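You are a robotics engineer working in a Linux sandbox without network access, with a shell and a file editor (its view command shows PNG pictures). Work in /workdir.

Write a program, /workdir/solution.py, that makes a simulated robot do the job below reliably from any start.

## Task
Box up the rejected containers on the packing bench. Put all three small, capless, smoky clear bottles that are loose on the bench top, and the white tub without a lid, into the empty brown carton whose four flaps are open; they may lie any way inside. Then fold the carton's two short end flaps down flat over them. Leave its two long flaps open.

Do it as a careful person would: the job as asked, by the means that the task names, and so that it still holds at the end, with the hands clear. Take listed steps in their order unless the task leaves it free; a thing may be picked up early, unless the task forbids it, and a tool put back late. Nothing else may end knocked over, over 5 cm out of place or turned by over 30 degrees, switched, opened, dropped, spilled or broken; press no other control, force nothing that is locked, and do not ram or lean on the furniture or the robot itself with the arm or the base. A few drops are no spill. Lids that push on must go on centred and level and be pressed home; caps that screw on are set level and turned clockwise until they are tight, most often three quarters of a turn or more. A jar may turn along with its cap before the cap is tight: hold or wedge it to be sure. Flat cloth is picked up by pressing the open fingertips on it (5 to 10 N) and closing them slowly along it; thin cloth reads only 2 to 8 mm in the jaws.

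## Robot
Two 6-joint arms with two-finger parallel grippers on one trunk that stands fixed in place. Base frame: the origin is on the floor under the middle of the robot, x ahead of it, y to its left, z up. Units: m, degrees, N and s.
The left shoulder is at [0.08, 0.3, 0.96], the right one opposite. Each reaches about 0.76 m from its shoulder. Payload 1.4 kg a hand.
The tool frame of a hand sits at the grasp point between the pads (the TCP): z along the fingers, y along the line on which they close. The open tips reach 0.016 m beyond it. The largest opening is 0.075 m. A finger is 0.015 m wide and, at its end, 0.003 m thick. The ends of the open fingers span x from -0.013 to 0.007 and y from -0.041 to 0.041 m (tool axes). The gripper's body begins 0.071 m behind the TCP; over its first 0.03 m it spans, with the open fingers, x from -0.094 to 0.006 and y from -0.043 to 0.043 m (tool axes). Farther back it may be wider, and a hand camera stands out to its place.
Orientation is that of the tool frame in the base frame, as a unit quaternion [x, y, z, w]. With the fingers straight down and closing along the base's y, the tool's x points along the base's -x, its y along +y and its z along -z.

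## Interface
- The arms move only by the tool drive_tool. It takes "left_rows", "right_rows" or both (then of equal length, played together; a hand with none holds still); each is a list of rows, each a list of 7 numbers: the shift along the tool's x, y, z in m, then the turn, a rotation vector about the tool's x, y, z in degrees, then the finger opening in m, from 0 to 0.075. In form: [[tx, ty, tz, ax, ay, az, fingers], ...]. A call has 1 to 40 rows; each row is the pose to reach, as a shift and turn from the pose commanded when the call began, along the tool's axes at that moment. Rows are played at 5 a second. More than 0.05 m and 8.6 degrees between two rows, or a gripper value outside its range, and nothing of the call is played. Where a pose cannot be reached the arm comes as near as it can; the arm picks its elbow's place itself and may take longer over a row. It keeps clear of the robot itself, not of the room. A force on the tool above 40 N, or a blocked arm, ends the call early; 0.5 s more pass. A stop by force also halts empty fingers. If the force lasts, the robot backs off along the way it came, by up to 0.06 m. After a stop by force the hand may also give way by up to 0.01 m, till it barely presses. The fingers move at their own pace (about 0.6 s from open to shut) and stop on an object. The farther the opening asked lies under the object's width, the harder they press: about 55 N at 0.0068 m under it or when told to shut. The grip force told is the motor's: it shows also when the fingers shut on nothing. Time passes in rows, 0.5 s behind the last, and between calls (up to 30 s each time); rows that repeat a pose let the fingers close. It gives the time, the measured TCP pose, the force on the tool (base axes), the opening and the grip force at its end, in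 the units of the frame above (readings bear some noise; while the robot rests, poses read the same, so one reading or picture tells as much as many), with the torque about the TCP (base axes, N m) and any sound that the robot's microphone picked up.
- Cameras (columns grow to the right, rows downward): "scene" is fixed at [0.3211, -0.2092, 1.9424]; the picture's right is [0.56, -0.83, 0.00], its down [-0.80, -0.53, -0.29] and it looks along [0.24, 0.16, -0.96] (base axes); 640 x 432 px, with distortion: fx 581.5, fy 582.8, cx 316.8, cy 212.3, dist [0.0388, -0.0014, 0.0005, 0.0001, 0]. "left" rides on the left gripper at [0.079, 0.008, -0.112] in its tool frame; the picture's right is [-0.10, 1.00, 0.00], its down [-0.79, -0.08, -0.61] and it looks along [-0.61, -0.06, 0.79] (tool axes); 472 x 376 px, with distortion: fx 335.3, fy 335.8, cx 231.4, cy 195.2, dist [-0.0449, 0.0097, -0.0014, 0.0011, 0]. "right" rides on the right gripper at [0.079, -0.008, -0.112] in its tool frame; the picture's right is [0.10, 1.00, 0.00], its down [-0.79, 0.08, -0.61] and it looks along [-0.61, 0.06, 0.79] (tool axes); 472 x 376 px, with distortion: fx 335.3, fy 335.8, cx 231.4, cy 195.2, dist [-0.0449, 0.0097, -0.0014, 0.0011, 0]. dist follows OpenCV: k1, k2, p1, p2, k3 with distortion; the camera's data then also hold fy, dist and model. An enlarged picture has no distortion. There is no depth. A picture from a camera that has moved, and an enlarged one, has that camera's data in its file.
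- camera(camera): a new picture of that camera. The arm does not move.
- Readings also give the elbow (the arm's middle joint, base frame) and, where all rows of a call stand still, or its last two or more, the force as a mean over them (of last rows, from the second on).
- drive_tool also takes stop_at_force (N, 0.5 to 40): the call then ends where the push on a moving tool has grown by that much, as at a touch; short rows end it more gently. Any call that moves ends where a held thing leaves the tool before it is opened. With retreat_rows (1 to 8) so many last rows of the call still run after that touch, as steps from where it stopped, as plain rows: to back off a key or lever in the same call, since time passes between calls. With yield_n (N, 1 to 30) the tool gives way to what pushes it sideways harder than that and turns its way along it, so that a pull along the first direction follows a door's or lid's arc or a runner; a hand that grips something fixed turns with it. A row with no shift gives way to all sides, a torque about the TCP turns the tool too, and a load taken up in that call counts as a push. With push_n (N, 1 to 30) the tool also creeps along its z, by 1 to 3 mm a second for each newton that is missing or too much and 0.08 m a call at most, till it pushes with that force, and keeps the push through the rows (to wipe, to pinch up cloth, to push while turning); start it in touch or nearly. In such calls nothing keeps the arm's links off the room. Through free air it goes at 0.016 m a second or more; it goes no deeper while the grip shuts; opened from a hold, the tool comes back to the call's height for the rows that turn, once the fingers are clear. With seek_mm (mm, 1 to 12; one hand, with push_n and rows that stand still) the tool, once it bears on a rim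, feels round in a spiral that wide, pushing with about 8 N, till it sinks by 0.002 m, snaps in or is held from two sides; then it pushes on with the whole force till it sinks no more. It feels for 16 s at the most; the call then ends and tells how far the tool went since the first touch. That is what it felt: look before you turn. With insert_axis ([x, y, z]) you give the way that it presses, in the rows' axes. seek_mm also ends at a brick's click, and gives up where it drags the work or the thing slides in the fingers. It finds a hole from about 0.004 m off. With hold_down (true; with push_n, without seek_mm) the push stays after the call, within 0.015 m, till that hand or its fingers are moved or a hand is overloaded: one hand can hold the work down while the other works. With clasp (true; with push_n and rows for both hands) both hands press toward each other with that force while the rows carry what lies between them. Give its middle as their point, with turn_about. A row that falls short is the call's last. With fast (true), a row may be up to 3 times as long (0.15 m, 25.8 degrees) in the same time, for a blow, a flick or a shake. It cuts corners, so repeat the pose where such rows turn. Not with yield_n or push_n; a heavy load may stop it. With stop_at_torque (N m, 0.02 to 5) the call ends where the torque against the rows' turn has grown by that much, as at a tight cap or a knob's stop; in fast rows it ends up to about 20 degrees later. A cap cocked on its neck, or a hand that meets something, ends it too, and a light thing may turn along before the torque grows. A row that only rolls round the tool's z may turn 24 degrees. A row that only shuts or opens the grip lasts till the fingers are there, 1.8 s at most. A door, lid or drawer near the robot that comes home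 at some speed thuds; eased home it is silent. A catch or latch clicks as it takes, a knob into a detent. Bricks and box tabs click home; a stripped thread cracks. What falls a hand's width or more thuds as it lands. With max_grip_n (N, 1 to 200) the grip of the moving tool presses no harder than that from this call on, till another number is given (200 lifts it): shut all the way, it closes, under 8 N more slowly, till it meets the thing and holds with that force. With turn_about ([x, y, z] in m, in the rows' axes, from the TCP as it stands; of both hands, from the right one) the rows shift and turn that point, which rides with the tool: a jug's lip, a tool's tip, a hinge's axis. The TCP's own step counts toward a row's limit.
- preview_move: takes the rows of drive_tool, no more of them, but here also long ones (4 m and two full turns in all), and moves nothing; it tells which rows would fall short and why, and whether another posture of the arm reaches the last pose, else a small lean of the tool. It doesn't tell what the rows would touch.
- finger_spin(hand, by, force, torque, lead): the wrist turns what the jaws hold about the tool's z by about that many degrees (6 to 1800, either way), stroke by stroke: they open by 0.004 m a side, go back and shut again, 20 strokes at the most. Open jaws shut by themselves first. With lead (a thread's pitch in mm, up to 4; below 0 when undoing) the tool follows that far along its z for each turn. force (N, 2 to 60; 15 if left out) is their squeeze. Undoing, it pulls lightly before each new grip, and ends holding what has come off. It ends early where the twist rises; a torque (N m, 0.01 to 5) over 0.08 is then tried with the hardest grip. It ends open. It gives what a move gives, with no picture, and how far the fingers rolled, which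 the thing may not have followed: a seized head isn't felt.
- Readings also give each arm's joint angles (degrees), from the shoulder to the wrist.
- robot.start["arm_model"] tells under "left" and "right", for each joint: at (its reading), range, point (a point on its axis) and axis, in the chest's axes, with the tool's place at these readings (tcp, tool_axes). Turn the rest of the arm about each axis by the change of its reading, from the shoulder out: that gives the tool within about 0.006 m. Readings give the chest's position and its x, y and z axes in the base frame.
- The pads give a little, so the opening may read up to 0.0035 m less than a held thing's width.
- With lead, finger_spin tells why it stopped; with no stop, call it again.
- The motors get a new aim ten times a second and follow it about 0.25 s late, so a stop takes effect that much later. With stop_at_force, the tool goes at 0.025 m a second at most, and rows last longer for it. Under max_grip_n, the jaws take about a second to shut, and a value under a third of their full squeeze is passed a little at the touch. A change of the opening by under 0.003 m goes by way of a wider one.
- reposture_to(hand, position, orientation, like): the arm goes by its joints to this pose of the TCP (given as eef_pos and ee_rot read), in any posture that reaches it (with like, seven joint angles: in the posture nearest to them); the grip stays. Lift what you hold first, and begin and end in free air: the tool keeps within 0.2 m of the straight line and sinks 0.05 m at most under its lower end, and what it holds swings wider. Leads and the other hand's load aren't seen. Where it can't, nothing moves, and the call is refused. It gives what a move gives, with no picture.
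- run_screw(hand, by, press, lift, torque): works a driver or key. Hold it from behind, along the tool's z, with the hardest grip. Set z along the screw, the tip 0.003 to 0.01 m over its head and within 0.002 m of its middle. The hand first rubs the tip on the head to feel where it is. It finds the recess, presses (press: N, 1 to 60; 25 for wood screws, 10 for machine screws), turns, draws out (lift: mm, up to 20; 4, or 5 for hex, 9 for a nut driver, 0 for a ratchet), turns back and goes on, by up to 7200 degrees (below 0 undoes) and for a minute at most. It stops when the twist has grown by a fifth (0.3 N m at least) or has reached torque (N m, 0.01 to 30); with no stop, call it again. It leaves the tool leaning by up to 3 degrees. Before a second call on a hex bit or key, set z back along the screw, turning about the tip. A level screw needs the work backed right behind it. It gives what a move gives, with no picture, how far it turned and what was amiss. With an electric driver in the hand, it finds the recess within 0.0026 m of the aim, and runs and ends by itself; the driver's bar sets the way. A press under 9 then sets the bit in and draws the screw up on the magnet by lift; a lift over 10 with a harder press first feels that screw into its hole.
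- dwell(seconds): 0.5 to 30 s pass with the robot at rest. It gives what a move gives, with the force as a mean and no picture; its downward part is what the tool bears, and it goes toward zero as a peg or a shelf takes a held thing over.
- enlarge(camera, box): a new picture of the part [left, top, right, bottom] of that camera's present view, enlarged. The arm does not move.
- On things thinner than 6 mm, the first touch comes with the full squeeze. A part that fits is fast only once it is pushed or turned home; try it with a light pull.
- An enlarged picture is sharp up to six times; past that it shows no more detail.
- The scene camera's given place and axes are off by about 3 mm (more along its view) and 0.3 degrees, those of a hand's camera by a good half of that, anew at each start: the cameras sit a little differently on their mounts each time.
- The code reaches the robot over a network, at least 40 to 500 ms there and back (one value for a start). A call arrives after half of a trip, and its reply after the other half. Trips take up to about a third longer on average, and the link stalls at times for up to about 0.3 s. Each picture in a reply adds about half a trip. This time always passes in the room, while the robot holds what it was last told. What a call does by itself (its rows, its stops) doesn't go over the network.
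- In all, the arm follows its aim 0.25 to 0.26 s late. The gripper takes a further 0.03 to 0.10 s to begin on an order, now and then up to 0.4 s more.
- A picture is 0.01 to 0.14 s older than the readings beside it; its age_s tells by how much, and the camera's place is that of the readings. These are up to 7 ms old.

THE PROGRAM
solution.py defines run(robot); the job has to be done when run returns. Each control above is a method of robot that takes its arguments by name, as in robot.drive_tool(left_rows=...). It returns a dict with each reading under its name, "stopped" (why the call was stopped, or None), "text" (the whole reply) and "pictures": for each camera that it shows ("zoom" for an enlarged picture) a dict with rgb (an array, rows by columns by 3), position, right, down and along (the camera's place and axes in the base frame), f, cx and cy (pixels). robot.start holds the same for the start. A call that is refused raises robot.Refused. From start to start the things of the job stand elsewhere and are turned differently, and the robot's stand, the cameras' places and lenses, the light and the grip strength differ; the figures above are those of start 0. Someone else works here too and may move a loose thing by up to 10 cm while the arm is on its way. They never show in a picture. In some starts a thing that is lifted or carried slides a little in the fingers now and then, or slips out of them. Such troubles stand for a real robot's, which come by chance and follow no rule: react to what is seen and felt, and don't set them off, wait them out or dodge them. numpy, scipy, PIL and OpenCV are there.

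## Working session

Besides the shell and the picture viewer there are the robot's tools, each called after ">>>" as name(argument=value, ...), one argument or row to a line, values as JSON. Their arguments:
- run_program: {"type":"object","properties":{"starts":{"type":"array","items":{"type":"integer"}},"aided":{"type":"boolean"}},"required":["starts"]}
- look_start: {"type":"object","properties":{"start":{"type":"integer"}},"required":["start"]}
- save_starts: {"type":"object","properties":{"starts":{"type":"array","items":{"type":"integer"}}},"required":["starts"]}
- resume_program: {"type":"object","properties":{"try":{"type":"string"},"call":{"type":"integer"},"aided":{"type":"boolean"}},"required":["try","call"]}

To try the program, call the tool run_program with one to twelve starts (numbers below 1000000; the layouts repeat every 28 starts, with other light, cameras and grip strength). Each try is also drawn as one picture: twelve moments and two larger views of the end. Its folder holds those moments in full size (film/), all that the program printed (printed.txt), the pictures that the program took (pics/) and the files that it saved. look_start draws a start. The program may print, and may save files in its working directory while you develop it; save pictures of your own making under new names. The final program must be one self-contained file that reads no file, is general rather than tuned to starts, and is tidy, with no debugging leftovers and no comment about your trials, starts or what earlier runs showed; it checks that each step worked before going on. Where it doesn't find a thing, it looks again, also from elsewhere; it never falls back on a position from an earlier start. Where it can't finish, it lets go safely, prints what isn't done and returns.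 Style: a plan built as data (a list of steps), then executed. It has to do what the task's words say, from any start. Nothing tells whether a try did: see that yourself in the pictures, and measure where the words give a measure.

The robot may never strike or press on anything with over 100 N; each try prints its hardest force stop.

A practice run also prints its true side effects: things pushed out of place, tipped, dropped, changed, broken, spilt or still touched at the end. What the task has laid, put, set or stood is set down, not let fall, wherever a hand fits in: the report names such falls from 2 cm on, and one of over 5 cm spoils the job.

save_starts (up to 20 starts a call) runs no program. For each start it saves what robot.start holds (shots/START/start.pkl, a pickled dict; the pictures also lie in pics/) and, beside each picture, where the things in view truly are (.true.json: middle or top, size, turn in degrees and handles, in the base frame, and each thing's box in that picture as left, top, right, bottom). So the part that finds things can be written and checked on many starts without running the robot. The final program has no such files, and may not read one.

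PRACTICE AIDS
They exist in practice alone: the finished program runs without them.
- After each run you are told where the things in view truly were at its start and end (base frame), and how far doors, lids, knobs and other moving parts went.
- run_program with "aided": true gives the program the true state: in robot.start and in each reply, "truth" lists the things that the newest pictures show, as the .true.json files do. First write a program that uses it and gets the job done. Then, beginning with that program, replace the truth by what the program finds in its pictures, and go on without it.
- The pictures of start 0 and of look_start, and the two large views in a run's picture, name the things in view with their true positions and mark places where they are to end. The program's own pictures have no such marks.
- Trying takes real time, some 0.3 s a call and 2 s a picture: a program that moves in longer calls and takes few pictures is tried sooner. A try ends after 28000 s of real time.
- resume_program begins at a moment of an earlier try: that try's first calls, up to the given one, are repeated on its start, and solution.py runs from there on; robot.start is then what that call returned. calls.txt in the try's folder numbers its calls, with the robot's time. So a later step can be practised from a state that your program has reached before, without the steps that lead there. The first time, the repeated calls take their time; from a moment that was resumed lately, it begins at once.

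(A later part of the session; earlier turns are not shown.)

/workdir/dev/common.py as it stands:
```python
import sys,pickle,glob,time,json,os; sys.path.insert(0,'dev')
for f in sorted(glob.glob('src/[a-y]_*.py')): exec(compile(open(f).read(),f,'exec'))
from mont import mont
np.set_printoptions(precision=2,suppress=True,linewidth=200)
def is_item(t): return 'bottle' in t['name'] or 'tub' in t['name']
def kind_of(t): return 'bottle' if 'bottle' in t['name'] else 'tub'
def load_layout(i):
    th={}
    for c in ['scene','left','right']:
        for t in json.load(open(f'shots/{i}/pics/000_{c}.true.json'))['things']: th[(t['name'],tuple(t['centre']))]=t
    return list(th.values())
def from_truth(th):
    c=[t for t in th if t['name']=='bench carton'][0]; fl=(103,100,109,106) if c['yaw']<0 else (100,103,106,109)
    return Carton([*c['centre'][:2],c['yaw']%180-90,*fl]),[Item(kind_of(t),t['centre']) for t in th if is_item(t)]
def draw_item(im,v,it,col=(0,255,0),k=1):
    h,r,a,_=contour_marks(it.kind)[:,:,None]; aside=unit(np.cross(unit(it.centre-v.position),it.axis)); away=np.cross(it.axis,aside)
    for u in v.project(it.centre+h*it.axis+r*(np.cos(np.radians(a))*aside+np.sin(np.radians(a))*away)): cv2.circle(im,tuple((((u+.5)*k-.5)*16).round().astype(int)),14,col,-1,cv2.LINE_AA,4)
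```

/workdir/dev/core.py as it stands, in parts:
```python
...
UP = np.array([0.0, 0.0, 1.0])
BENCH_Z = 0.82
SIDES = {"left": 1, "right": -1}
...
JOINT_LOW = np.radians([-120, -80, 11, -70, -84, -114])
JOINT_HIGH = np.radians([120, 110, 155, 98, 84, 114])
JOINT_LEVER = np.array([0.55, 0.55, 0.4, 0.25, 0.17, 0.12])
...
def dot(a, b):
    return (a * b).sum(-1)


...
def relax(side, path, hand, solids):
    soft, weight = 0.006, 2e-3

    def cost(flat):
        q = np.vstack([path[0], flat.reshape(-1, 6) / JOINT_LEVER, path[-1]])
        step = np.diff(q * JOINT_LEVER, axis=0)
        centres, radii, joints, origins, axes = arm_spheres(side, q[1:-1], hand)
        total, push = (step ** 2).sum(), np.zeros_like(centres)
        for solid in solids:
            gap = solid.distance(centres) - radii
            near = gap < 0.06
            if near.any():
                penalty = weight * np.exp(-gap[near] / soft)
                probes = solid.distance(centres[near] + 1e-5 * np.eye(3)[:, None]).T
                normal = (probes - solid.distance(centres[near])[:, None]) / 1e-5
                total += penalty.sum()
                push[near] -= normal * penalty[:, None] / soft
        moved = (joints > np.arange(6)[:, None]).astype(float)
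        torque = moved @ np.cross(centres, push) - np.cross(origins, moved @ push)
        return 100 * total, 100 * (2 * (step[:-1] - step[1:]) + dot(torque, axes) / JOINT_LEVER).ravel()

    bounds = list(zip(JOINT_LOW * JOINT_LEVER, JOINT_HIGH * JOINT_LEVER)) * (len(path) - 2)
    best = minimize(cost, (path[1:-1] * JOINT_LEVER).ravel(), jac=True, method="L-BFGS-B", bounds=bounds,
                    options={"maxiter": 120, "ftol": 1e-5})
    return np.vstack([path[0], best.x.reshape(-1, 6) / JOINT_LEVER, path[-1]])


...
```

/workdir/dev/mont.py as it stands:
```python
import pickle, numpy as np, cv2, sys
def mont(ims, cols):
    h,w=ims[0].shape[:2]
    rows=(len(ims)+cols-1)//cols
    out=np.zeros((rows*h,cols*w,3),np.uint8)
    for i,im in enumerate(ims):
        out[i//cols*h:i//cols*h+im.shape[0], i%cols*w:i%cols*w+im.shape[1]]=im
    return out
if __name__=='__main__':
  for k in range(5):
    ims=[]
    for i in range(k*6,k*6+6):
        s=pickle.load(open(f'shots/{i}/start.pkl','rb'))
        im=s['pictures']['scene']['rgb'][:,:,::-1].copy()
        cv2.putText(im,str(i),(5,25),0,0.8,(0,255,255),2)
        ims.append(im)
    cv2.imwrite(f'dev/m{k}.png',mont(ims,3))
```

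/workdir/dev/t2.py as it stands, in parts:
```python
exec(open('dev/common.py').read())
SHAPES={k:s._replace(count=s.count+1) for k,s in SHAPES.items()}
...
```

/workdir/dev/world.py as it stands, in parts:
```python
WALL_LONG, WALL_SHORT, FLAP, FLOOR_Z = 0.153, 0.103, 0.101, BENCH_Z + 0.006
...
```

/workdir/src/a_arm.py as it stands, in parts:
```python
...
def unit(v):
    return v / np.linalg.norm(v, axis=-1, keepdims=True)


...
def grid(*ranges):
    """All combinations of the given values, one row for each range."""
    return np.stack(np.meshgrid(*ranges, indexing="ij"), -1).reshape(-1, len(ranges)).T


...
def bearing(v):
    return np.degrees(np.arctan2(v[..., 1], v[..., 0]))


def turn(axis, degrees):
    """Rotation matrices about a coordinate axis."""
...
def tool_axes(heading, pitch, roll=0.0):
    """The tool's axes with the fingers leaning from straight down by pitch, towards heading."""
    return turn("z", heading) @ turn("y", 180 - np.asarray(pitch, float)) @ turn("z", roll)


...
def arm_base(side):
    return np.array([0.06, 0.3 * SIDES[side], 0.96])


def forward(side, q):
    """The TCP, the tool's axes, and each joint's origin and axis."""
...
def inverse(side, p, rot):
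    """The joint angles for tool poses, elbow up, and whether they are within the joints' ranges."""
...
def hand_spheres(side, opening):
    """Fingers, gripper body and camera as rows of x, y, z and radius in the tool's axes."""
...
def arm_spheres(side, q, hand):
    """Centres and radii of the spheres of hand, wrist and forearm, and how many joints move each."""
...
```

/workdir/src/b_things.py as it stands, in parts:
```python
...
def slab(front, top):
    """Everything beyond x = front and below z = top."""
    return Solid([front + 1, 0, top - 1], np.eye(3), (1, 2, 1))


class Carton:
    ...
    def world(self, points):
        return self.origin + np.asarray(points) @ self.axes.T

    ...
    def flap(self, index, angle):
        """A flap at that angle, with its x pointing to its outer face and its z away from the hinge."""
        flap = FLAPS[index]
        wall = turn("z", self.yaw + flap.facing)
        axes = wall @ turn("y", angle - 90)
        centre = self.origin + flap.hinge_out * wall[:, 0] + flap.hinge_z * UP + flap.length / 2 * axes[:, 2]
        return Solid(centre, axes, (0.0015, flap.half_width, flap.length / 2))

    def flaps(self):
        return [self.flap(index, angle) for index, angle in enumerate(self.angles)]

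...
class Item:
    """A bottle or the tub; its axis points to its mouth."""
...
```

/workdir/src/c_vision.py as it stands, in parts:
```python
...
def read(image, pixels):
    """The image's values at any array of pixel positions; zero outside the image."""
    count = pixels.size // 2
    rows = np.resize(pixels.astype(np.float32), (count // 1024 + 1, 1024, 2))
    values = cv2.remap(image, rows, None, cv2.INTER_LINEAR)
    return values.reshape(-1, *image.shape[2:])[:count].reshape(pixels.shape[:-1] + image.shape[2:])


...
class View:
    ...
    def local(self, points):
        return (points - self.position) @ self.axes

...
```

```bash
cd /workdir; cat > src/d_plan.py <<'E'


# ---------------------------------------------------------------- planning

BENCH = slab(0.43, BENCH_Z)
ITEM_TOP = BENCH_Z + 0.105
APPROACH, LIFT, GOOD_GAP = 0.07, 0.03, 0.022
Grasp = namedtuple("Grasp", "score side item p rot opening")


class Setback(Exception):
    """Something did not go as planned; the step may be tried again."""


def clearance(side, q, hand, solids):
    centres, radii, _ = arm_spheres(side, q, hand)
    return np.min([(solid.distance(centres) - radii).min(-1) for solid in solids], 0)


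def pose_gaps(side, p, rot, hand, solids):
    """The arm's clearance at each tool pose, or -1 where it is out of reach."""
    q, reachable = inverse(side, p, rot)
    gaps = np.full(len(p), -1.0)
    if reachable.any():
        gaps[reachable] = clearance(side, q[reachable], hand, solids)
    return gaps


def lowest(side, q, hand):
    centres, radii, _ = arm_spheres(side, q, hand)
    return (centres[..., 2] - radii).min(-1)


def resample(path, count):
    length = np.r_[0, np.cumsum(np.linalg.norm(np.diff(path, axis=0) * JOINT_LEVER, axis=1) + 1e-9)]
    return np.stack([np.interp(np.linspace(0, length[-1], count), length, joint) for joint in path.T], -1)


def relax(side, path, hand, solids):
    """Shorten a joint path while pushing it away from the solids."""
    softness = 0.006

    def cost(flat):
        q = np.vstack([path[0], flat.reshape(-1, 6) / JOINT_LEVER, path[-1]])
        step = np.diff(q * JOINT_LEVER, axis=0)
        centres, radii, joints = arm_spheres(side, q[1:-1], hand)
        total, push = (step ** 2).sum(), np.zeros_like(centres)
        for solid in solids:
            distance = solid.distance(centres)
            near = distance - radii < 0.06
            penalty = 2e-3 * np.exp((radii - distance)[near] / softness)
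            normal = (solid.distance(centres[near] + 1e-5 * np.eye(3)[:, None]) - distance[near]).T / 1e-5
            total += penalty.sum()
            push[near] -= normal * penalty[:, None] / softness
        origins, axes = forward(side, q[1:-1])[2:]
        moved = (joints > np.arange(6)[:, None]).astype(float)
        torque = moved @ np.cross(centres, push) - np.cross(origins, moved @ push)
        return 100 * total, 100 * (2 * (step[:-1] - step[1:]) + dot(torque, axes) / JOINT_LEVER).ravel()

    bounds = list(zip(JOINT_LOW * JOINT_LEVER, JOINT_HIGH * JOINT_LEVER)) * (len(path) - 2)
    best = minimize(cost, (path[1:-1] * JOINT_LEVER).ravel(), jac=True, method="L-BFGS-B", bounds=bounds,
                    options={"maxiter": 150, "ftol": 1e-5})
    return np.vstack([path[0], best.x.reshape(-1, 6) / JOINT_LEVER, path[-1]])


def plan_path(side, start, goal, hand, solids):
    """A joint path clear of the solids that also stays above loose things, as far as its ends allow."""
    ends = np.array([start, goal])
    end_gap = clearance(side, ends, hand, solids).min()
    wanted = min(0.03, end_gap - 0.003)
    solids = solids + [slab(0.46, min(ITEM_TOP, lowest(side, ends, hand).min()) - max(end_gap, 0.01))]
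    best = np.linspace(start, goal, 200)
    best_gap = clearance(side, best, hand, solids).min()
    for height in (1.05, 1.12, 0.95):
        if best_gap > wanted:
            break
        lifted = ends[:, None] - np.radians(np.arange(0, 50, 2))[:, None] * np.eye(6)[1]
        over = lifted[[0, 1], np.argmax(np.minimum(lowest(side, lifted, hand), height), 1)]
        path = resample(relax(side, resample(np.vstack([start, over, goal]), 50), hand, solids), 200)
        gap = clearance(side, path, hand, solids).min()
        if gap > best_gap:
            best, best_gap = path, gap
    if best_gap < min(0, end_gap) - 0.003:
        raise Setback(f"the {side} arm has no clear way")
    return best


def viewpoint(side, eye, target, solids):
    """A tool pose that has the hand's camera near eye and shows target just under the fingertips."""
    *shift, dip = grid(*[0.03 * np.arange(-4, 5)] * 3, [6, 12, 18])
    eyes = eye + np.transpose(shift)
    ray = unit(target - eyes)
    rot = tool_axes(bearing(ray), np.degrees(np.arccos(-ray[:, 2])) - 38 + dip)
    p = eyes - rot @ [0.079, 0, -0.112]
    gaps = pose_gaps(side, p, rot, hand_spheres(side, 0), solids + [slab(0.46, ITEM_TOP)])
    best = np.argmax(10 * np.minimum(gaps, 0.045) - np.linalg.norm(shift, axis=0) - 1e-3 * np.abs(dip - 12))
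    return p[best], rot[best]


def held_width(item):
    return 2 * (item.shape.mouth_radius if item.upright else item.shape.radius)


def best_grasp(side, item, solids):
    """The roomiest way to take an upright thing by its top, or a lying one round its middle."""
    opening = min(WIDE_OPEN, held_width(item) + 0.024)
    if item.upright:
        heading, pitch, short = grid(np.arange(-90, 91, 5), np.arange(42, 79, 4), [0, 0.005, 0.01])
        rot = tool_axes(heading, pitch)
        p = item.centre + (item.shape.length / 2 - 0.007) * UP - short[:, None] * turn("z", heading)[:, :, 0]
        sideways = np.abs(heading - bearing(item.centre - arm_base(side)))
        cost = 5e-5 * sideways + 1e-4 * np.abs(pitch - 58) + 4e-4 * np.maximum(np.abs(pitch - 58) - 8, 0) + short
    else:
        rot = tool_axes(*grid(np.arange(-90, 91, 10), np.arange(10, 61, 5), np.arange(-90, 91, 10)))
        p = np.tile(item.centre + 0.004 * UP, (len(rot), 1))
        skew, slant = np.abs(rot[:, :, 1] @ item.axis), np.abs(rot[:, 2, 1])
        cost = 0.02 * (skew + slant) + np.maximum(skew - 0.55, 0) + np.maximum(slant - 0.45, 0)
    hand = hand_spheres(side, opening)
    shifts = [LIFT * UP] + [-back * rot[:, :, 2] for back in (0, APPROACH / 2, APPROACH)]
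    gaps = np.min([pose_gaps(side, p + shift, rot, hand, solids) for shift in shifts], 0)
    gaps[pose_gaps(side, p, rot, hand, [BENCH]) < 0.003] = -1
    scores = np.minimum(gaps, GOOD_GAP) - cost
    best = np.argmax(scores)
    return Grasp(scores[best], side, item, p[best], rot[best], opening)


def slot(side, kind, carton, packed):
    """Where in the carton a thing should go, so that it leaves room for the hands that bring the others.

    The tub is taller than the hinges, so it goes where the folded flaps leave a gap.
    """
    if kind == "tub":
        return np.array([0.048, 0.0])
    far_end_taken = any(item.kind == kind and carton.local(item.centre)[1] * SIDES[side] < -0.04 for item in packed)
    return np.array([-0.024, -0.018 * SIDES[side]] if far_end_taken else [-0.014, -0.075 * SIDES[side]])


def best_place(side, load, opening, carton, packed):
    """The roomiest tool pose that sets a load, given in the tool's axes, down in the carton; and its clearance."""
    hand, spheres = np.r_[hand_spheres(side, opening), load.spheres()], load.spheres()
    walls, others = carton.solids(), [other.solid(-0.003) for other in packed]
    wanted, shape = slot(side, load.kind, carton, packed), load.shape

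    def rate(options):
        u, v, heading, pitch, roll, drop = options
        rot = tool_axes(heading * SIDES[side], pitch, roll * SIDES[side])
        below = (spheres[:, 3] - rot[:, 2] @ (spheres[:, :3] - load.centre).T).max(1)
        p = carton.world(np.c_[u, v, FLOOR_Z + below + drop]) - rot @ load.centre
        gaps = np.minimum(pose_gaps(side, p, rot, hand, walls + others),
                          pose_gaps(side, p + LIFT * UP, rot, hand, walls))
        tilt = np.degrees(np.arccos(np.clip((rot @ load.axis)[:, 2], -1, 1)))
        cost = 0.35 * np.hypot(u - wanted[0], v - wanted[1]) + 0.4 * drop + np.maximum(drop - 0.01, 0)
        cost += 2 * np.maximum(below + drop - shape.radius - 0.04, 0)
        if load.upright:
            cost += 1.5e-4 * tilt + 6e-4 * np.maximum(tilt - 12, 0)
        if load.kind == "tub":
            cost += np.maximum(np.abs(v) - 0.01, 0)
        return np.minimum(gaps, GOOD_GAP) - cost, gaps, p, rot

    random = np.random.default_rng(0)
    low, high = np.array([[-0.07, -0.12, -100, 30, -20, 0], [0.07, 0.12, 0, 75, 20, 0.035]])[:, :, None]
    options = low + (high - low) * random.random((6, 3000))
    for spread in (0.1, 0.07, 0.05, 0.03, 0.02, 0.01, 0):
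        scores, gaps, p, rot = rate(options)
        order = np.argsort(-scores)
        elite = options[:, order[:25]]
        scatter = np.repeat(elite, 20, 1) + spread * (high - low) * random.normal(size=(6, 500))
        options = np.c_[elite, np.clip(scatter, low, high)]
    return p[order[0]], rot[order[0]], gaps[order[0]]


def folding_path(side, carton):
    """Joint angles that lead the shut fingertips round a short flap's hinge, from behind it to just below flat."""
    index, sign = list(SIDES).index(side), SIDES[side]
    angles = np.linspace(max(carton.angles[index], 102) + 12, -8, 32)
    cos, sin = np.cos(np.radians(angles)), np.sin(np.radians(angles))
    u, heading, first, last = grid([-0.04, -0.02, 0, 0.02], np.arange(20, 86, 5), [60, 70, 78], [40, 47, 54, 61])
    tips = carton.world(np.c_[0 * cos, sign * (FLAPS[index].hinge_out - 0.08 * cos + 0.006 * sin),
                              FLAPS[index].hinge_z + 0.08 * sin + 0.006 * cos])
    rot = tool_axes(-sign * heading[:, None], last[:, None] + (first - last)[:, None] * np.clip(angles / 100, 0, 1))
    p = tips + u[:, None, None] * carton.axes[:, 0] - 0.016 * rot[..., 2]
    hand = hand_spheres(side, 0)
    behind_tips, gaps = hand[hand[:, 2] < -0.02], GOOD_GAP + 0.01
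    for k in (0, 6, 12, 18, 24, 29, 31):
        solids = carton.solids()[:4] + carton.flaps()[2:] + [carton.flap(index, max(angles[k], 0))]
        gaps = np.minimum(gaps, pose_gaps(side, p[:, k], rot[:, k], behind_tips, solids))
    best = np.argmax(gaps - 0.1 * np.abs(u))
    if gaps[best] < 0:
        raise Setback(f"the {side} hand has no room to fold its flap")
    return inverse(side, p[best], rot[best])[0]
E
cat > dev/t3.py <<'E'
exec(open('dev/common.py').read())
def hp(R):
    z=R[:,2]; return '%d/%d'%(round(float(bearing(z))),round(np.degrees(np.arccos(-z[2]))))
def in_hand(it,p,R):
    l=Item(it.kind,(it.centre-p)@R,it.axis@R); l.upright=it.upright; return l
for i in map(int,sys.argv[1:]):
    C,loose=from_truth(load_layout(i)); packed=[]; t=time.time(); out=''; done={'left':0,'right':0}
    while loose:
        side=lambda it:"left" if C.local(it.centre)[1]>0 else "right"
        S=lambda it:C.solids()+[k.solid() for k in loose+packed if k is not it]+[slab(max(0.76,it.centre[0]+0.06),0.935)]
        G=[best_grasp(side(it),it,S(it)) for it in loose]
        wait=lambda g:g.item.kind=='bottle' and slot(g.side,'bottle',C,packed)[0]<-0.02 and len({side(k) for k in loose if k.kind=='bottle'})>1
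        g=max(G,key=lambda g:g.score-0.02*wait(g)); it=g.item; s=g.side
        load=in_hand(it,g.p,g.rot); p,R,gap=best_place(s,load,min(0.075,held_width(it)+0.018),C,packed)
        c=p+R@load.centre; drop=lowest(s,inverse(s,p,R)[0],load.spheres())-FLOOR_Z; c[2]=FLOOR_Z+it.shape.length/2
        H=np.r_[hand_spheres(s,held_width(it)),load.spheres()]
        path=plan_path(s,inverse(s,g.p+LIFT*UP,g.rot)[0],inverse(s,p+LIFT*UP,R)[0],H,S(it)[:-1]+[BENCH])
        pg=clearance(s,path,H,S(it)[:-1]).min(); gg=pose_gaps(s,g.p[None],g.rot[None],hand_spheres(s,g.opening),S(it))[0]
        loose.remove(it); packed.append(Item(it.kind,c))
        out+=' | %s%s %2d %s>%2d %s d%d t%d p%2d'%(s[0],it.kind[0],min(gg*1e3,99),hp(g.rot),gap*1e3,(C.local(c)[:2]*1e3).round().astype(int).tolist(),drop*1e3,np.degrees(np.arccos((R@load.axis)[2])),pg*1e3)
    for s in SIDES:
        q=folding_path(s,C); p,R=forward(s,q)[:2]; h=hand_spheres(s,0); out+=' F%s %d'%(hp(R[-1]),1e3*clearance(s,q,h,C.flaps()[2:]).min())
    print(i,out.replace(', ',','),'%.0fs'%(time.time()-t),flush=True)
E
export OMP_NUM_THREADS=1 OPENBLAS_NUM_THREADS=1; (python3 dev/t3.py $(seq 0 13) > dev/a.txt 2>&1 & python3 dev/t3.py $(seq 14 27) > dev/b.txt 2>&1; wait); cat dev/a.txt dev/b.txt
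```

```text
0  | lt 99 15/58>21 [44,-1] d0 t7 p22 | rb 87 -10/58>23 [-14,75] d0 t11 p34 | lb 23 -65/62>14 [-16,-75] d10 t0 p16 | rb 24 45/70>11 [-27,17] d0 t6 p11 F-55/40 50 F65/40 51 3s
1  | lb 39 0/58>37 [-14,-75] d0 t0 p39 | rb 64 0/58>21 [-13,77] d6 t11 p30 | rb 36 -10/58>14 [-24,18] d0 t7 p13 | lt 63 10/58>19 [46,0] d0 t5 p18 F-60/40 48 F60/40 48 3s
2  | rb 24 0/58>22 [-14,75] d0 t0 p29 | lt 48 0/58>21 [40,2] d0 t0 p25 | lb 37 -10/58>15 [-15,-79] d0 t5 p18 | rb 99 -10/58>10 [-28,19] d0 t6 p10 F-60/40 32 F60/40 51 3s
3  | rb 99 -15/58>21 [-15,75] d4 t0 p22 | lb 81 10/58>22 [-14,-75] d0 t13 p31 | lt 61 10/58>22 [42,5] d0 t5 p23 | rb 22 30/62>11 [-27,17] d0 t7 p10 F-70/40 57 F60/40 51 3s
4  | lb 60 0/58>18 [-14,-73] d4 t3 p22 | rb 99 -10/58>17 [-15,75] d1 t2 p17 | lt 79 10/58>22 [41,5] d0 t3 p22 | rb 23 20/62>10 [-25,18] d0 t7 p10 F-60/40 33 F55/47 34 3s
5  | rb 89 -10/58>22 [-13,74] d0 t0 p28 | lb 99 5/58>17 [-14,-76] d0 t2 p16 | rb 30 5/58>13 [-23,18] d0 t1 p11 | lt 38 10/58>19 [47,0] d0 t6 p18 F-65/40 53 F65/40 53 3s
6  | lt 56 5/58>21 [43,1] d0 t6 p23 | lb 39 -5/58>22 [-14,-75] d0 t13 p34 | rb 71 -5/58>17 [-16,77] d6 t4 p21 | rb 11 65/66>11 [-26,18] d0 t8 p12 F-65/40 53 F65/40 53 3s
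7  | lb 73 10/58>32 [-14,-75] d0 t1 p33 | lt 56 20/58>21 [43,0] d0 t5 p24 | rb 63 5/58>18 [-15,79] d0 t7 p21 | rb 26 10/58>11 [-26,18] d0 t6 p 9 F-70/40 50 F60/40 52 4s
8  | rb 29 -5/58>31 [-14,75] d0 t0 p36 | lt 99 15/58>21 [42,3] d1 t4 p24 | lb 22 -20/62>18 [-16,-78] d0 t10 p22 | rb 13 70/66>10 [-26,18] d0 t10 p 8 F-65/40 51 F55/40 50 3s
9  | lt 99 10/58>22 [42,0] d0 t6 p24 | rb 47 0/58>21 [-14,76] d6 t10 p35 | lb 23 -35/66>18 [-15,-78] d2 t11 p21 | rb 99 -10/58>11 [-25,17] d0 t7 p10 F-65/40 49 F60/40 50 3s
10  | rb 99 -15/58>26 [-14,76] d0 t0 p36 | lt 84 20/58>22 [40,4] d0 t3 p24 | lb 38 -5/58>20 [-15,-73] d1 t11 p26 | rb 41 0/58>10 [-25,19] d0 t7 p 5 F-70/40 49 F75/40 64 4s
11  | lt 58 0/58>21 [43,1] d0 t6 p23 | rb 69 -10/58>20 [-15,76] d0 t11 p35 | lb 22 -45/62>20 [-11,-83] d0 t11 p20 | rb 55 0/58>11 [-25,18] d0 t6 p10 F-65/40 53 F65/40 53 3s
12  | lb 28 -10/58>21 [-11,-72] d1 t2 p22 | lt 99 10/58>22 [43,-2] d0 t6 p23 | rb 78 -15/58>20 [-13,76] d0 t10 p26 | rb 22 50/58>11 [-26,19] d0 t5 p11 F-55/40 48 F65/40 29 3s
13  | rb 66 0/58> 9 [-19,67] d0 t4 p15 | lb 38 5/62> 9 [-20,-68] d4 t1 p 9 | rb 38 5/58> 9 [-26,14] d2 t0 p 7 | lt 22 -45/62>18 [45,2] d0 t5 p18 F-50/47 30 F50/47 30 3s
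14  | lt 99 15/58>21 [43,0] d0 t6 p23 | rb 53 -15/58>22 [-14,75] d0 t11 p32 | lb 23 -70/66>18 [-17,-79] d0 t12 p21 | rb 69 0/58>11 [-25,19] d0 t5 p 8 F-65/40 49 F75/40 61 4s
15  | rb 82 0/58>21 [-11,73] d0 t0 p21 | lt 20 -10/58>21 [44,0] d0 t8 p21 | lb 25 -5/58>21 [-11,-79] d4 t11 p28 | rb 99 -20/58>11 [-24,18] d0 t3 p10 F-55/40 48 F65/40 29 3s
16  | lt 69 15/58>21 [44,0] d0 t8 p21 | lb 99 0/58>17 [-17,-59] d5 t11 p26 | rb 27 -15/58>21 [-15,76] d7 t12 p30 | rb 99 -20/58>11 [-24,18] d0 t5 p 8 F-60/40 49 F65/40 50 4s
17  | lb 38 5/58>25 [-14,-75] d0 t0 p38 | rb 23 55/62>17 [-14,75] d1 t3 p15 | lt 23 -65/66>21 [35,4] d0 t4 p22 | rb 15 65/66> 9 [-35,17] d0 t7 p10 F-65/40 53 F65/40 53 3s
18  | rb 43 -5/58>23 [-14,75] d0 t2 p32 | lt 46 0/58>22 [40,3] d1 t1 p25 | lb 24 -65/62>18 [-12,-77] d0 t10 p21 | rb 99 -10/58>10 [-28,16] d0 t8 p11 F-55/40 48 F65/40 49 3s
19  | rb 36 5/58> 9 [-19,67] d0 t4 p15 | lt 99 10/58>20 [43,1] d0 t6 p21 | lb 23 -20/62> 7 [-16,-71] d1 t1 p 9 | rb 55 -15/58> 9 [-26,14] d0 t2 p 7 F-50/47 30 F50/47 30 3s
20  | rb 35 -10/58>28 [-14,75] d0 t1 p36 | lt 28 0/58>21 [41,2] d0 t3 p22 | lb 26 -65/66>19 [-10,-82] d2 t11 p21 | rb 58 0/58>11 [-27,20] d0 t4 p 8 F-65/40 50 F60/40 49 3s
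21  | lt 99 20/58>22 [42,0] d0 t5 p25 | rb 68 -5/58>21 [-14,76] d6 t9 p36 | lb 22 -20/66>21 [-16,-86] d0 t13 p24 | rb 23 35/62>10 [-24,18] d1 t8 p11 F-65/40 49 F60/40 50 3s
22  | rb 35 5/58>22 [-13,74] d0 t0 p28 | lb 34 0/58>17 [-14,-76] d0 t2 p16 | lt 99 10/58>22 [39,4] d0 t0 p23 | rb 99 -10/58> 9 [-26,17] d0 t6 p 9 F-65/40 53 F65/40 53 3s
23  | lb 29 0/58>11 [-18,-70] d6 t7 p26 | lt 47 10/58>22 [44,-1] d4 t7 p22 | rb 61 -15/58> 6 [-14,74] d2 t5 p12 | rb 15 55/70>10 [-26,18] d2 t5 p-1 F-50/47 30 F50/47 30 3s
Traceback (most recent call last):
  File "/workdir/dev/t3.py", line 17, in <module>
    path=plan_path(s,inverse(s,g.p+LIFT*UP,g.rot)[0],inverse(s,p+LIFT*UP,R)[0],H,S(it)[:-1]+[BENCH])
  File "src/d_plan.py", line 84, in plan_path
    raise Setback(f"the {side} arm has no clear way")
Setback: the right arm has no clear way
```

```bash
cd /workdir; ls; ls src dev; wc -l src/*; cat src/a_arm.py src/b_things.py
```

```text
dev
pics
runs
shots
solution.py
src
start0
dev:
a.txt
b.txt
c1.py
common.py
core.py
dbg.py
e1.py
e2.py
e3.py
errs.pkl
f1.py
f2.py
kin.py
lag.pkl
layouts.py
lib0.py
m0.png
m1.png
m2.png
m3.png
m4.png
mont.py
p1.py
p2.py
p3.py
p4.py
s1.py
s2.py
s3.py
s4.py
s5.py
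s6.py
s7.py
show.py
t1.py
t2.py
t3.py
tab.py
v.png
v1.py
v2.py
v3.py
v4.py
vis0.py
world.py

src:
a_arm.py
b_things.py
c_vision.py
d_plan.py
  128 src/a_arm.py
  108 src/b_things.py
  249 src/c_vision.py
  190 src/d_plan.py
  675 total
"""Pack three amber bottles and a white tub into the open carton, then fold its short flaps down.

The carton and the containers are found by matching models of them to the pictures. Each arm is calibrated by
looking at the carton, and every move is planned round the things on the bench. Lengths are in metres, joint angles
in radians and all other angles in degrees.
"""
from collections import Counter, namedtuple

import cv2
import numpy as np
from scipy.optimize import minimize
from scipy.spatial.transform import Rotation

UP = np.array([0.0, 0.0, 1.0])
SIDES = {"left": 1, "right": -1}


def unit(v):
    return v / np.linalg.norm(v, axis=-1, keepdims=True)


def dot(a, b):
    return (a * b).sum(-1)


def grid(*ranges):
    """All combinations of the given values, one row for each range."""
    return np.stack(np.meshgrid(*ranges, indexing="ij"), -1).reshape(-1, len(ranges)).T


def ramp(value, zero, one):
    return np.clip((value - zero) / (one - zero), 0, 1).astype(np.float32)


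def bearing(v):
    return np.degrees(np.arctan2(v[..., 1], v[..., 0]))


def turn(axis, degrees):
    """Rotation matrices about a coordinate axis."""
    a = np.radians(np.asarray(degrees, float))
    i, j = {"x": (1, 2), "y": (2, 0), "z": (0, 1)}[axis]
    m = np.broadcast_to(np.eye(3), a.shape + (3, 3)).copy()
    m[..., i, i] = m[..., j, j] = np.cos(a)
    m[..., j, i], m[..., i, j] = np.sin(a), -np.sin(a)
    return m


def tool_axes(heading, pitch, roll=0.0):
    """The tool's axes with the fingers leaning from straight down by pitch, towards heading."""
    return turn("z", heading) @ turn("y", 180 - np.asarray(pitch, float)) @ turn("z", roll)


# ---------------------------------------------------------------- the arm

UPPER_ARM, FOREARM, WRIST_LINK, TCP_AHEAD, TCP_ASIDE = 0.264, 0.2522, 0.0739, 0.1663, 0.044
JOINT_LOW = np.radians([-120, -80, 11, -70, -84, -112])
JOINT_HIGH = np.radians([120, 110, 155, 97, 84, 112])
JOINT_LEVER = np.array([0.55, 0.55, 0.4, 0.25, 0.17, 0.12])
WIDE_OPEN = 0.075
# A finger in slices: its z, how far its back reaches along x, and its thickness.
FINGER = [(0.016, -0.008, 0.003), (0.002, -0.017, 0.006), (-0.014, -0.029, 0.010),
          (-0.030, -0.047, 0.016), (-0.047, -0.091, 0.024), (-0.066, -0.094, 0.024)]


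def arm_base(side):
    return np.array([0.06, 0.3 * SIDES[side], 0.96])


def forward(side, q):
    """The TCP, the tool's axes, and each joint's origin and axis."""
    c, s = np.cos(q[..., :1]), np.sin(q[..., :1])
    out, across = np.concatenate([c, s, 0 * c], -1), np.concatenate([-s, c, 0 * c], -1)
    lean = np.cumsum(q[..., 1:4], -1)[..., None]
    links = np.sin(lean) * out[..., None, :] + np.cos(lean) * UP
    base = arm_base(side) + 0 * out
    shoulder = base + 0.02 * out
    elbow = shoulder + UPPER_ARM * links[..., 0, :]
    knuckle = elbow + FOREARM * links[..., 1, :]
    wrist = knuckle + WRIST_LINK * links[..., 2, :]
    under = np.cross(across, links[..., 2, :])
    z = np.cos(q[..., 4:5]) * links[..., 2, :] + np.sin(q[..., 4:5]) * across
    x = np.cos(q[..., 5:]) * under + np.sin(q[..., 5:]) * np.cross(z, under)
    origins = np.stack([base, shoulder, elbow, knuckle, wrist, wrist], -2)
    axes = np.stack([UP + 0 * out, across, across, across, -under, z], -2)
    return wrist + TCP_AHEAD * z + TCP_ASIDE * x, np.stack([x, np.cross(z, x), z], -1), origins, axes


def inverse(side, p, rot):
    """The joint angles for tool poses, elbow up, and whether they are within the joints' ranges."""
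    x, z = rot[..., 0], rot[..., 2]
    wrist = p - TCP_AHEAD * z - TCP_ASIDE * x - arm_base(side)
    out = unit(wrist * [1, 1, 0])
    across = np.cross(UP, out)
    link = unit(z - dot(z, across)[..., None] * across)
    knuckle = wrist - WRIST_LINK * link - 0.02 * out
    cosine = (dot(knuckle, knuckle) - UPPER_ARM ** 2 - FOREARM ** 2) / (2 * UPPER_ARM * FOREARM)
    elbow = np.arccos(np.clip(cosine, -1, 1))
    shoulder = (np.arctan2(dot(knuckle, out), knuckle[..., 2])
                - np.arctan2(FOREARM * np.sin(elbow), UPPER_ARM + FOREARM * np.cos(elbow)))
    under = np.cross(across, link)
    q = np.stack(np.broadcast_arrays(
        np.arctan2(out[..., 1], out[..., 0]), shoulder, elbow,
        np.arctan2(dot(link, out), link[..., 2]) % (2 * np.pi) - shoulder - elbow,
        np.arcsin(dot(z, across)), np.arctan2(dot(np.cross(under, x), z), dot(under, x))), -1)
    return q, ((q >= JOINT_LOW) & (q <= JOINT_HIGH)).all(-1)


def hand_spheres(side, opening):
    """Fingers, gripper body and camera as rows of x, y, z and radius in the tool's axes."""
    spheres = [(x, sign * (opening / 2 + thick - 0.002), z, 0.002) for sign in (-1, 1)
               for z, back, thick in FINGER for x in np.linspace(0.005, back + 0.002, int(-back / 0.02) + 2)]
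    spheres += [(x, y, -0.075, 0.012) for x in np.linspace(-0.004, -0.084, 5) for y in (-0.033, 0.033)]
    spheres += [(x, y, -0.075, 0.012) for x in (-0.004, -0.084) for y in (-0.011, 0.011)]
    spheres += [(-0.044, 0, z, 0.031) for z in np.linspace(-0.1, -0.17, 4)] + [(-0.08, 0, -0.098, 0.018)]
    spheres += [(x, 0.006 * SIDES[side], -0.121, 0.006) for x in np.linspace(0, 0.064, 5)]
    return np.array(spheres + [(0.086, 0.008 * SIDES[side], -0.12, 0.017)])


def arm_spheres(side, q, hand):
    """Centres and radii of the spheres of hand, wrist and forearm, and how many joints move each."""
    p, rot, origins, axes = forward(side, q)
    elbow, knuckle, wrist = (origins[..., k:k + 1, :] for k in (2, 3, 4))
    share = np.linspace(0, 1, 8)[:, None]
    centres = [p[..., None, :] + hand[:, :3] @ np.swapaxes(rot, -1, -2),
               wrist + 0.052 * axes[..., 4:5, :], (wrist + knuckle) / 2, knuckle + share * (elbow - knuckle)]
    radii = np.r_[hand[:, 3], 0.036, 0.034, np.full(8, 0.033)]
    return np.concatenate(centres, -2), radii, np.r_[np.full(len(hand), 6), 4, 4, np.full(8, 3)]


# ---------------------------------------------------------------- the things on the bench

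BENCH_Z = 0.82
FLOOR_Z = BENCH_Z + 0.006
HALF_LENGTH, HALF_WIDTH, WALL_HEIGHT = 0.155, 0.105, 0.102
Flap = namedtuple("Flap", "facing hinge_out hinge_z half_width length")
# The left and right short flaps, then the near and far long ones.
FLAPS = [Flap(facing, 0.1535, BENCH_Z + 0.1, 0.0995, 0.0995) for facing in (90, -90)]
FLAPS += [Flap(facing, 0.1032, BENCH_Z + 0.105, 0.1537, 0.1023) for facing in (180, 0)]
Shape = namedtuple("Shape", "count radius length mouth_radius")
SHAPES = {"bottle": Shape(3, 0.023, 0.085, 0.0165), "tub": Shape(1, 0.031, 0.097, 0.031)}


class Solid:
    """A box, or a cylinder along its own z, given by its half sizes."""

    def __init__(self, centre, axes, half, is_round=False):
        self.centre, self.axes, self.half, self.is_round = np.array(centre, float), axes, np.array(half), is_round

    def distance(self, points):
        local = (points - self.centre) @ self.axes
        a, b, c = np.moveaxis(np.abs(local) - self.half, -1, 0)
        if self.is_round:
            a, b = np.hypot(local[..., 0], local[..., 1]) - self.half[0], -1
        inside = np.minimum(np.maximum(np.maximum(a, b), c), 0)
        return np.sqrt(np.maximum(a, 0) ** 2 + np.maximum(b, 0) ** 2 + np.maximum(c, 0) ** 2) + inside

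    def corners(self):
        return self.centre + (grid([-1, 1], [-1, 1], [-1, 1]).T * self.half) @ self.axes.T

    def ray_depth(self, origin, rays):
        """How far along each ray the box is met, or 10 where it is missed."""
        start, rays = (origin - self.centre) @ self.axes, rays @ self.axes + 1e-12
        middle, span = -start / rays, self.half / np.abs(rays)
        near, far = (middle - span).max(-1), (middle + span).min(-1)
        return np.where((near < far) & (far > 0), near, 10.0)


def slab(front, top):
    """Everything beyond x = front and below z = top."""
    return Solid([front + 1, 0, top - 1], np.eye(3), (1, 2, 1))


class Carton:
    """The carton's x, y and yaw, then the angles of its flaps, counted from lying shut."""

    def __init__(self, state):
        self.state = np.array(state, float)
        self.origin, self.yaw, self.angles = np.r_[self.state[:2], 0], self.state[2], self.state[3:]
        self.axes = turn("z", self.yaw)

    def local(self, points):
        return (points - self.origin) @ self.axes

    def world(self, points):
        return self.origin + np.asarray(points) @ self.axes.T

    def holds(self, point, margin=0.0):
        return bool((np.abs(self.local(point)[:2]) < np.array([HALF_WIDTH, HALF_LENGTH]) + margin).all())

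    def flap(self, index, angle):
        """A flap at that angle, with its x pointing to its outer face and its z away from the hinge."""
        flap = FLAPS[index]
        wall = turn("z", self.yaw + flap.facing)
        axes = wall @ turn("y", angle - 90)
        centre = self.origin + flap.hinge_out * wall[:, 0] + flap.hinge_z * UP + flap.length / 2 * axes[:, 2]
        return Solid(centre, axes, (0.0015, flap.half_width, flap.length / 2))

    def flaps(self):
        return [self.flap(index, angle) for index, angle in enumerate(self.angles)]

    def solids(self):
        walls, middle = [], self.origin + (BENCH_Z + WALL_HEIGHT / 2) * UP
        for flap in FLAPS:
            axes = turn("z", self.yaw + flap.facing)
            half = (0.0015, flap.half_width + 0.003, WALL_HEIGHT / 2 + 0.001)
            walls.append(Solid(middle + flap.hinge_out * axes[:, 0], axes, half))
        return walls + self.flaps()

    def corners(self):
        """The corners of the body and of each flap."""
        body = Solid(self.origin + (BENCH_Z + WALL_HEIGHT / 2) * UP, self.axes,
                     (HALF_WIDTH, HALF_LENGTH, WALL_HEIGHT / 2))
        return np.array([solid.corners() for solid in [body] + self.flaps()])


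class Item:
    """A bottle or the tub; its axis points to its mouth."""

    def __init__(self, kind, centre, axis=UP):
        self.kind, self.centre, self.axis = kind, np.array(centre, float), np.array(axis, float)
        self.shape = SHAPES[kind]
        self.upright = self.axis[2] > 0.7

    def solid(self, margin=0.0):
        x = unit(np.cross(self.axis, [0.8, 0.1, 0.6]))
        half = np.array([self.shape.radius, self.shape.radius, self.shape.length / 2]) + margin
        return Solid(self.centre, np.c_[x, np.cross(self.axis, x), self.axis], half, True)

    def spheres(self):
        radius, reach = self.shape.radius, self.shape.length / 2
        around = np.radians(np.arange(0, 360, 45))
        rim = np.c_[np.cos(around), np.sin(around)] * (radius - 0.005)
        local = [(0, 0, z, radius) for z in np.array([-1, 0, 1]) * (reach - radius)]
        local = np.array(local + [(x, y, z, 0.005) for x, y in rim for z in (0.005 - reach, reach - 0.005)])
        return np.c_[self.centre + local[:, :3] @ self.solid().axes.T, local[:, 3]]
```

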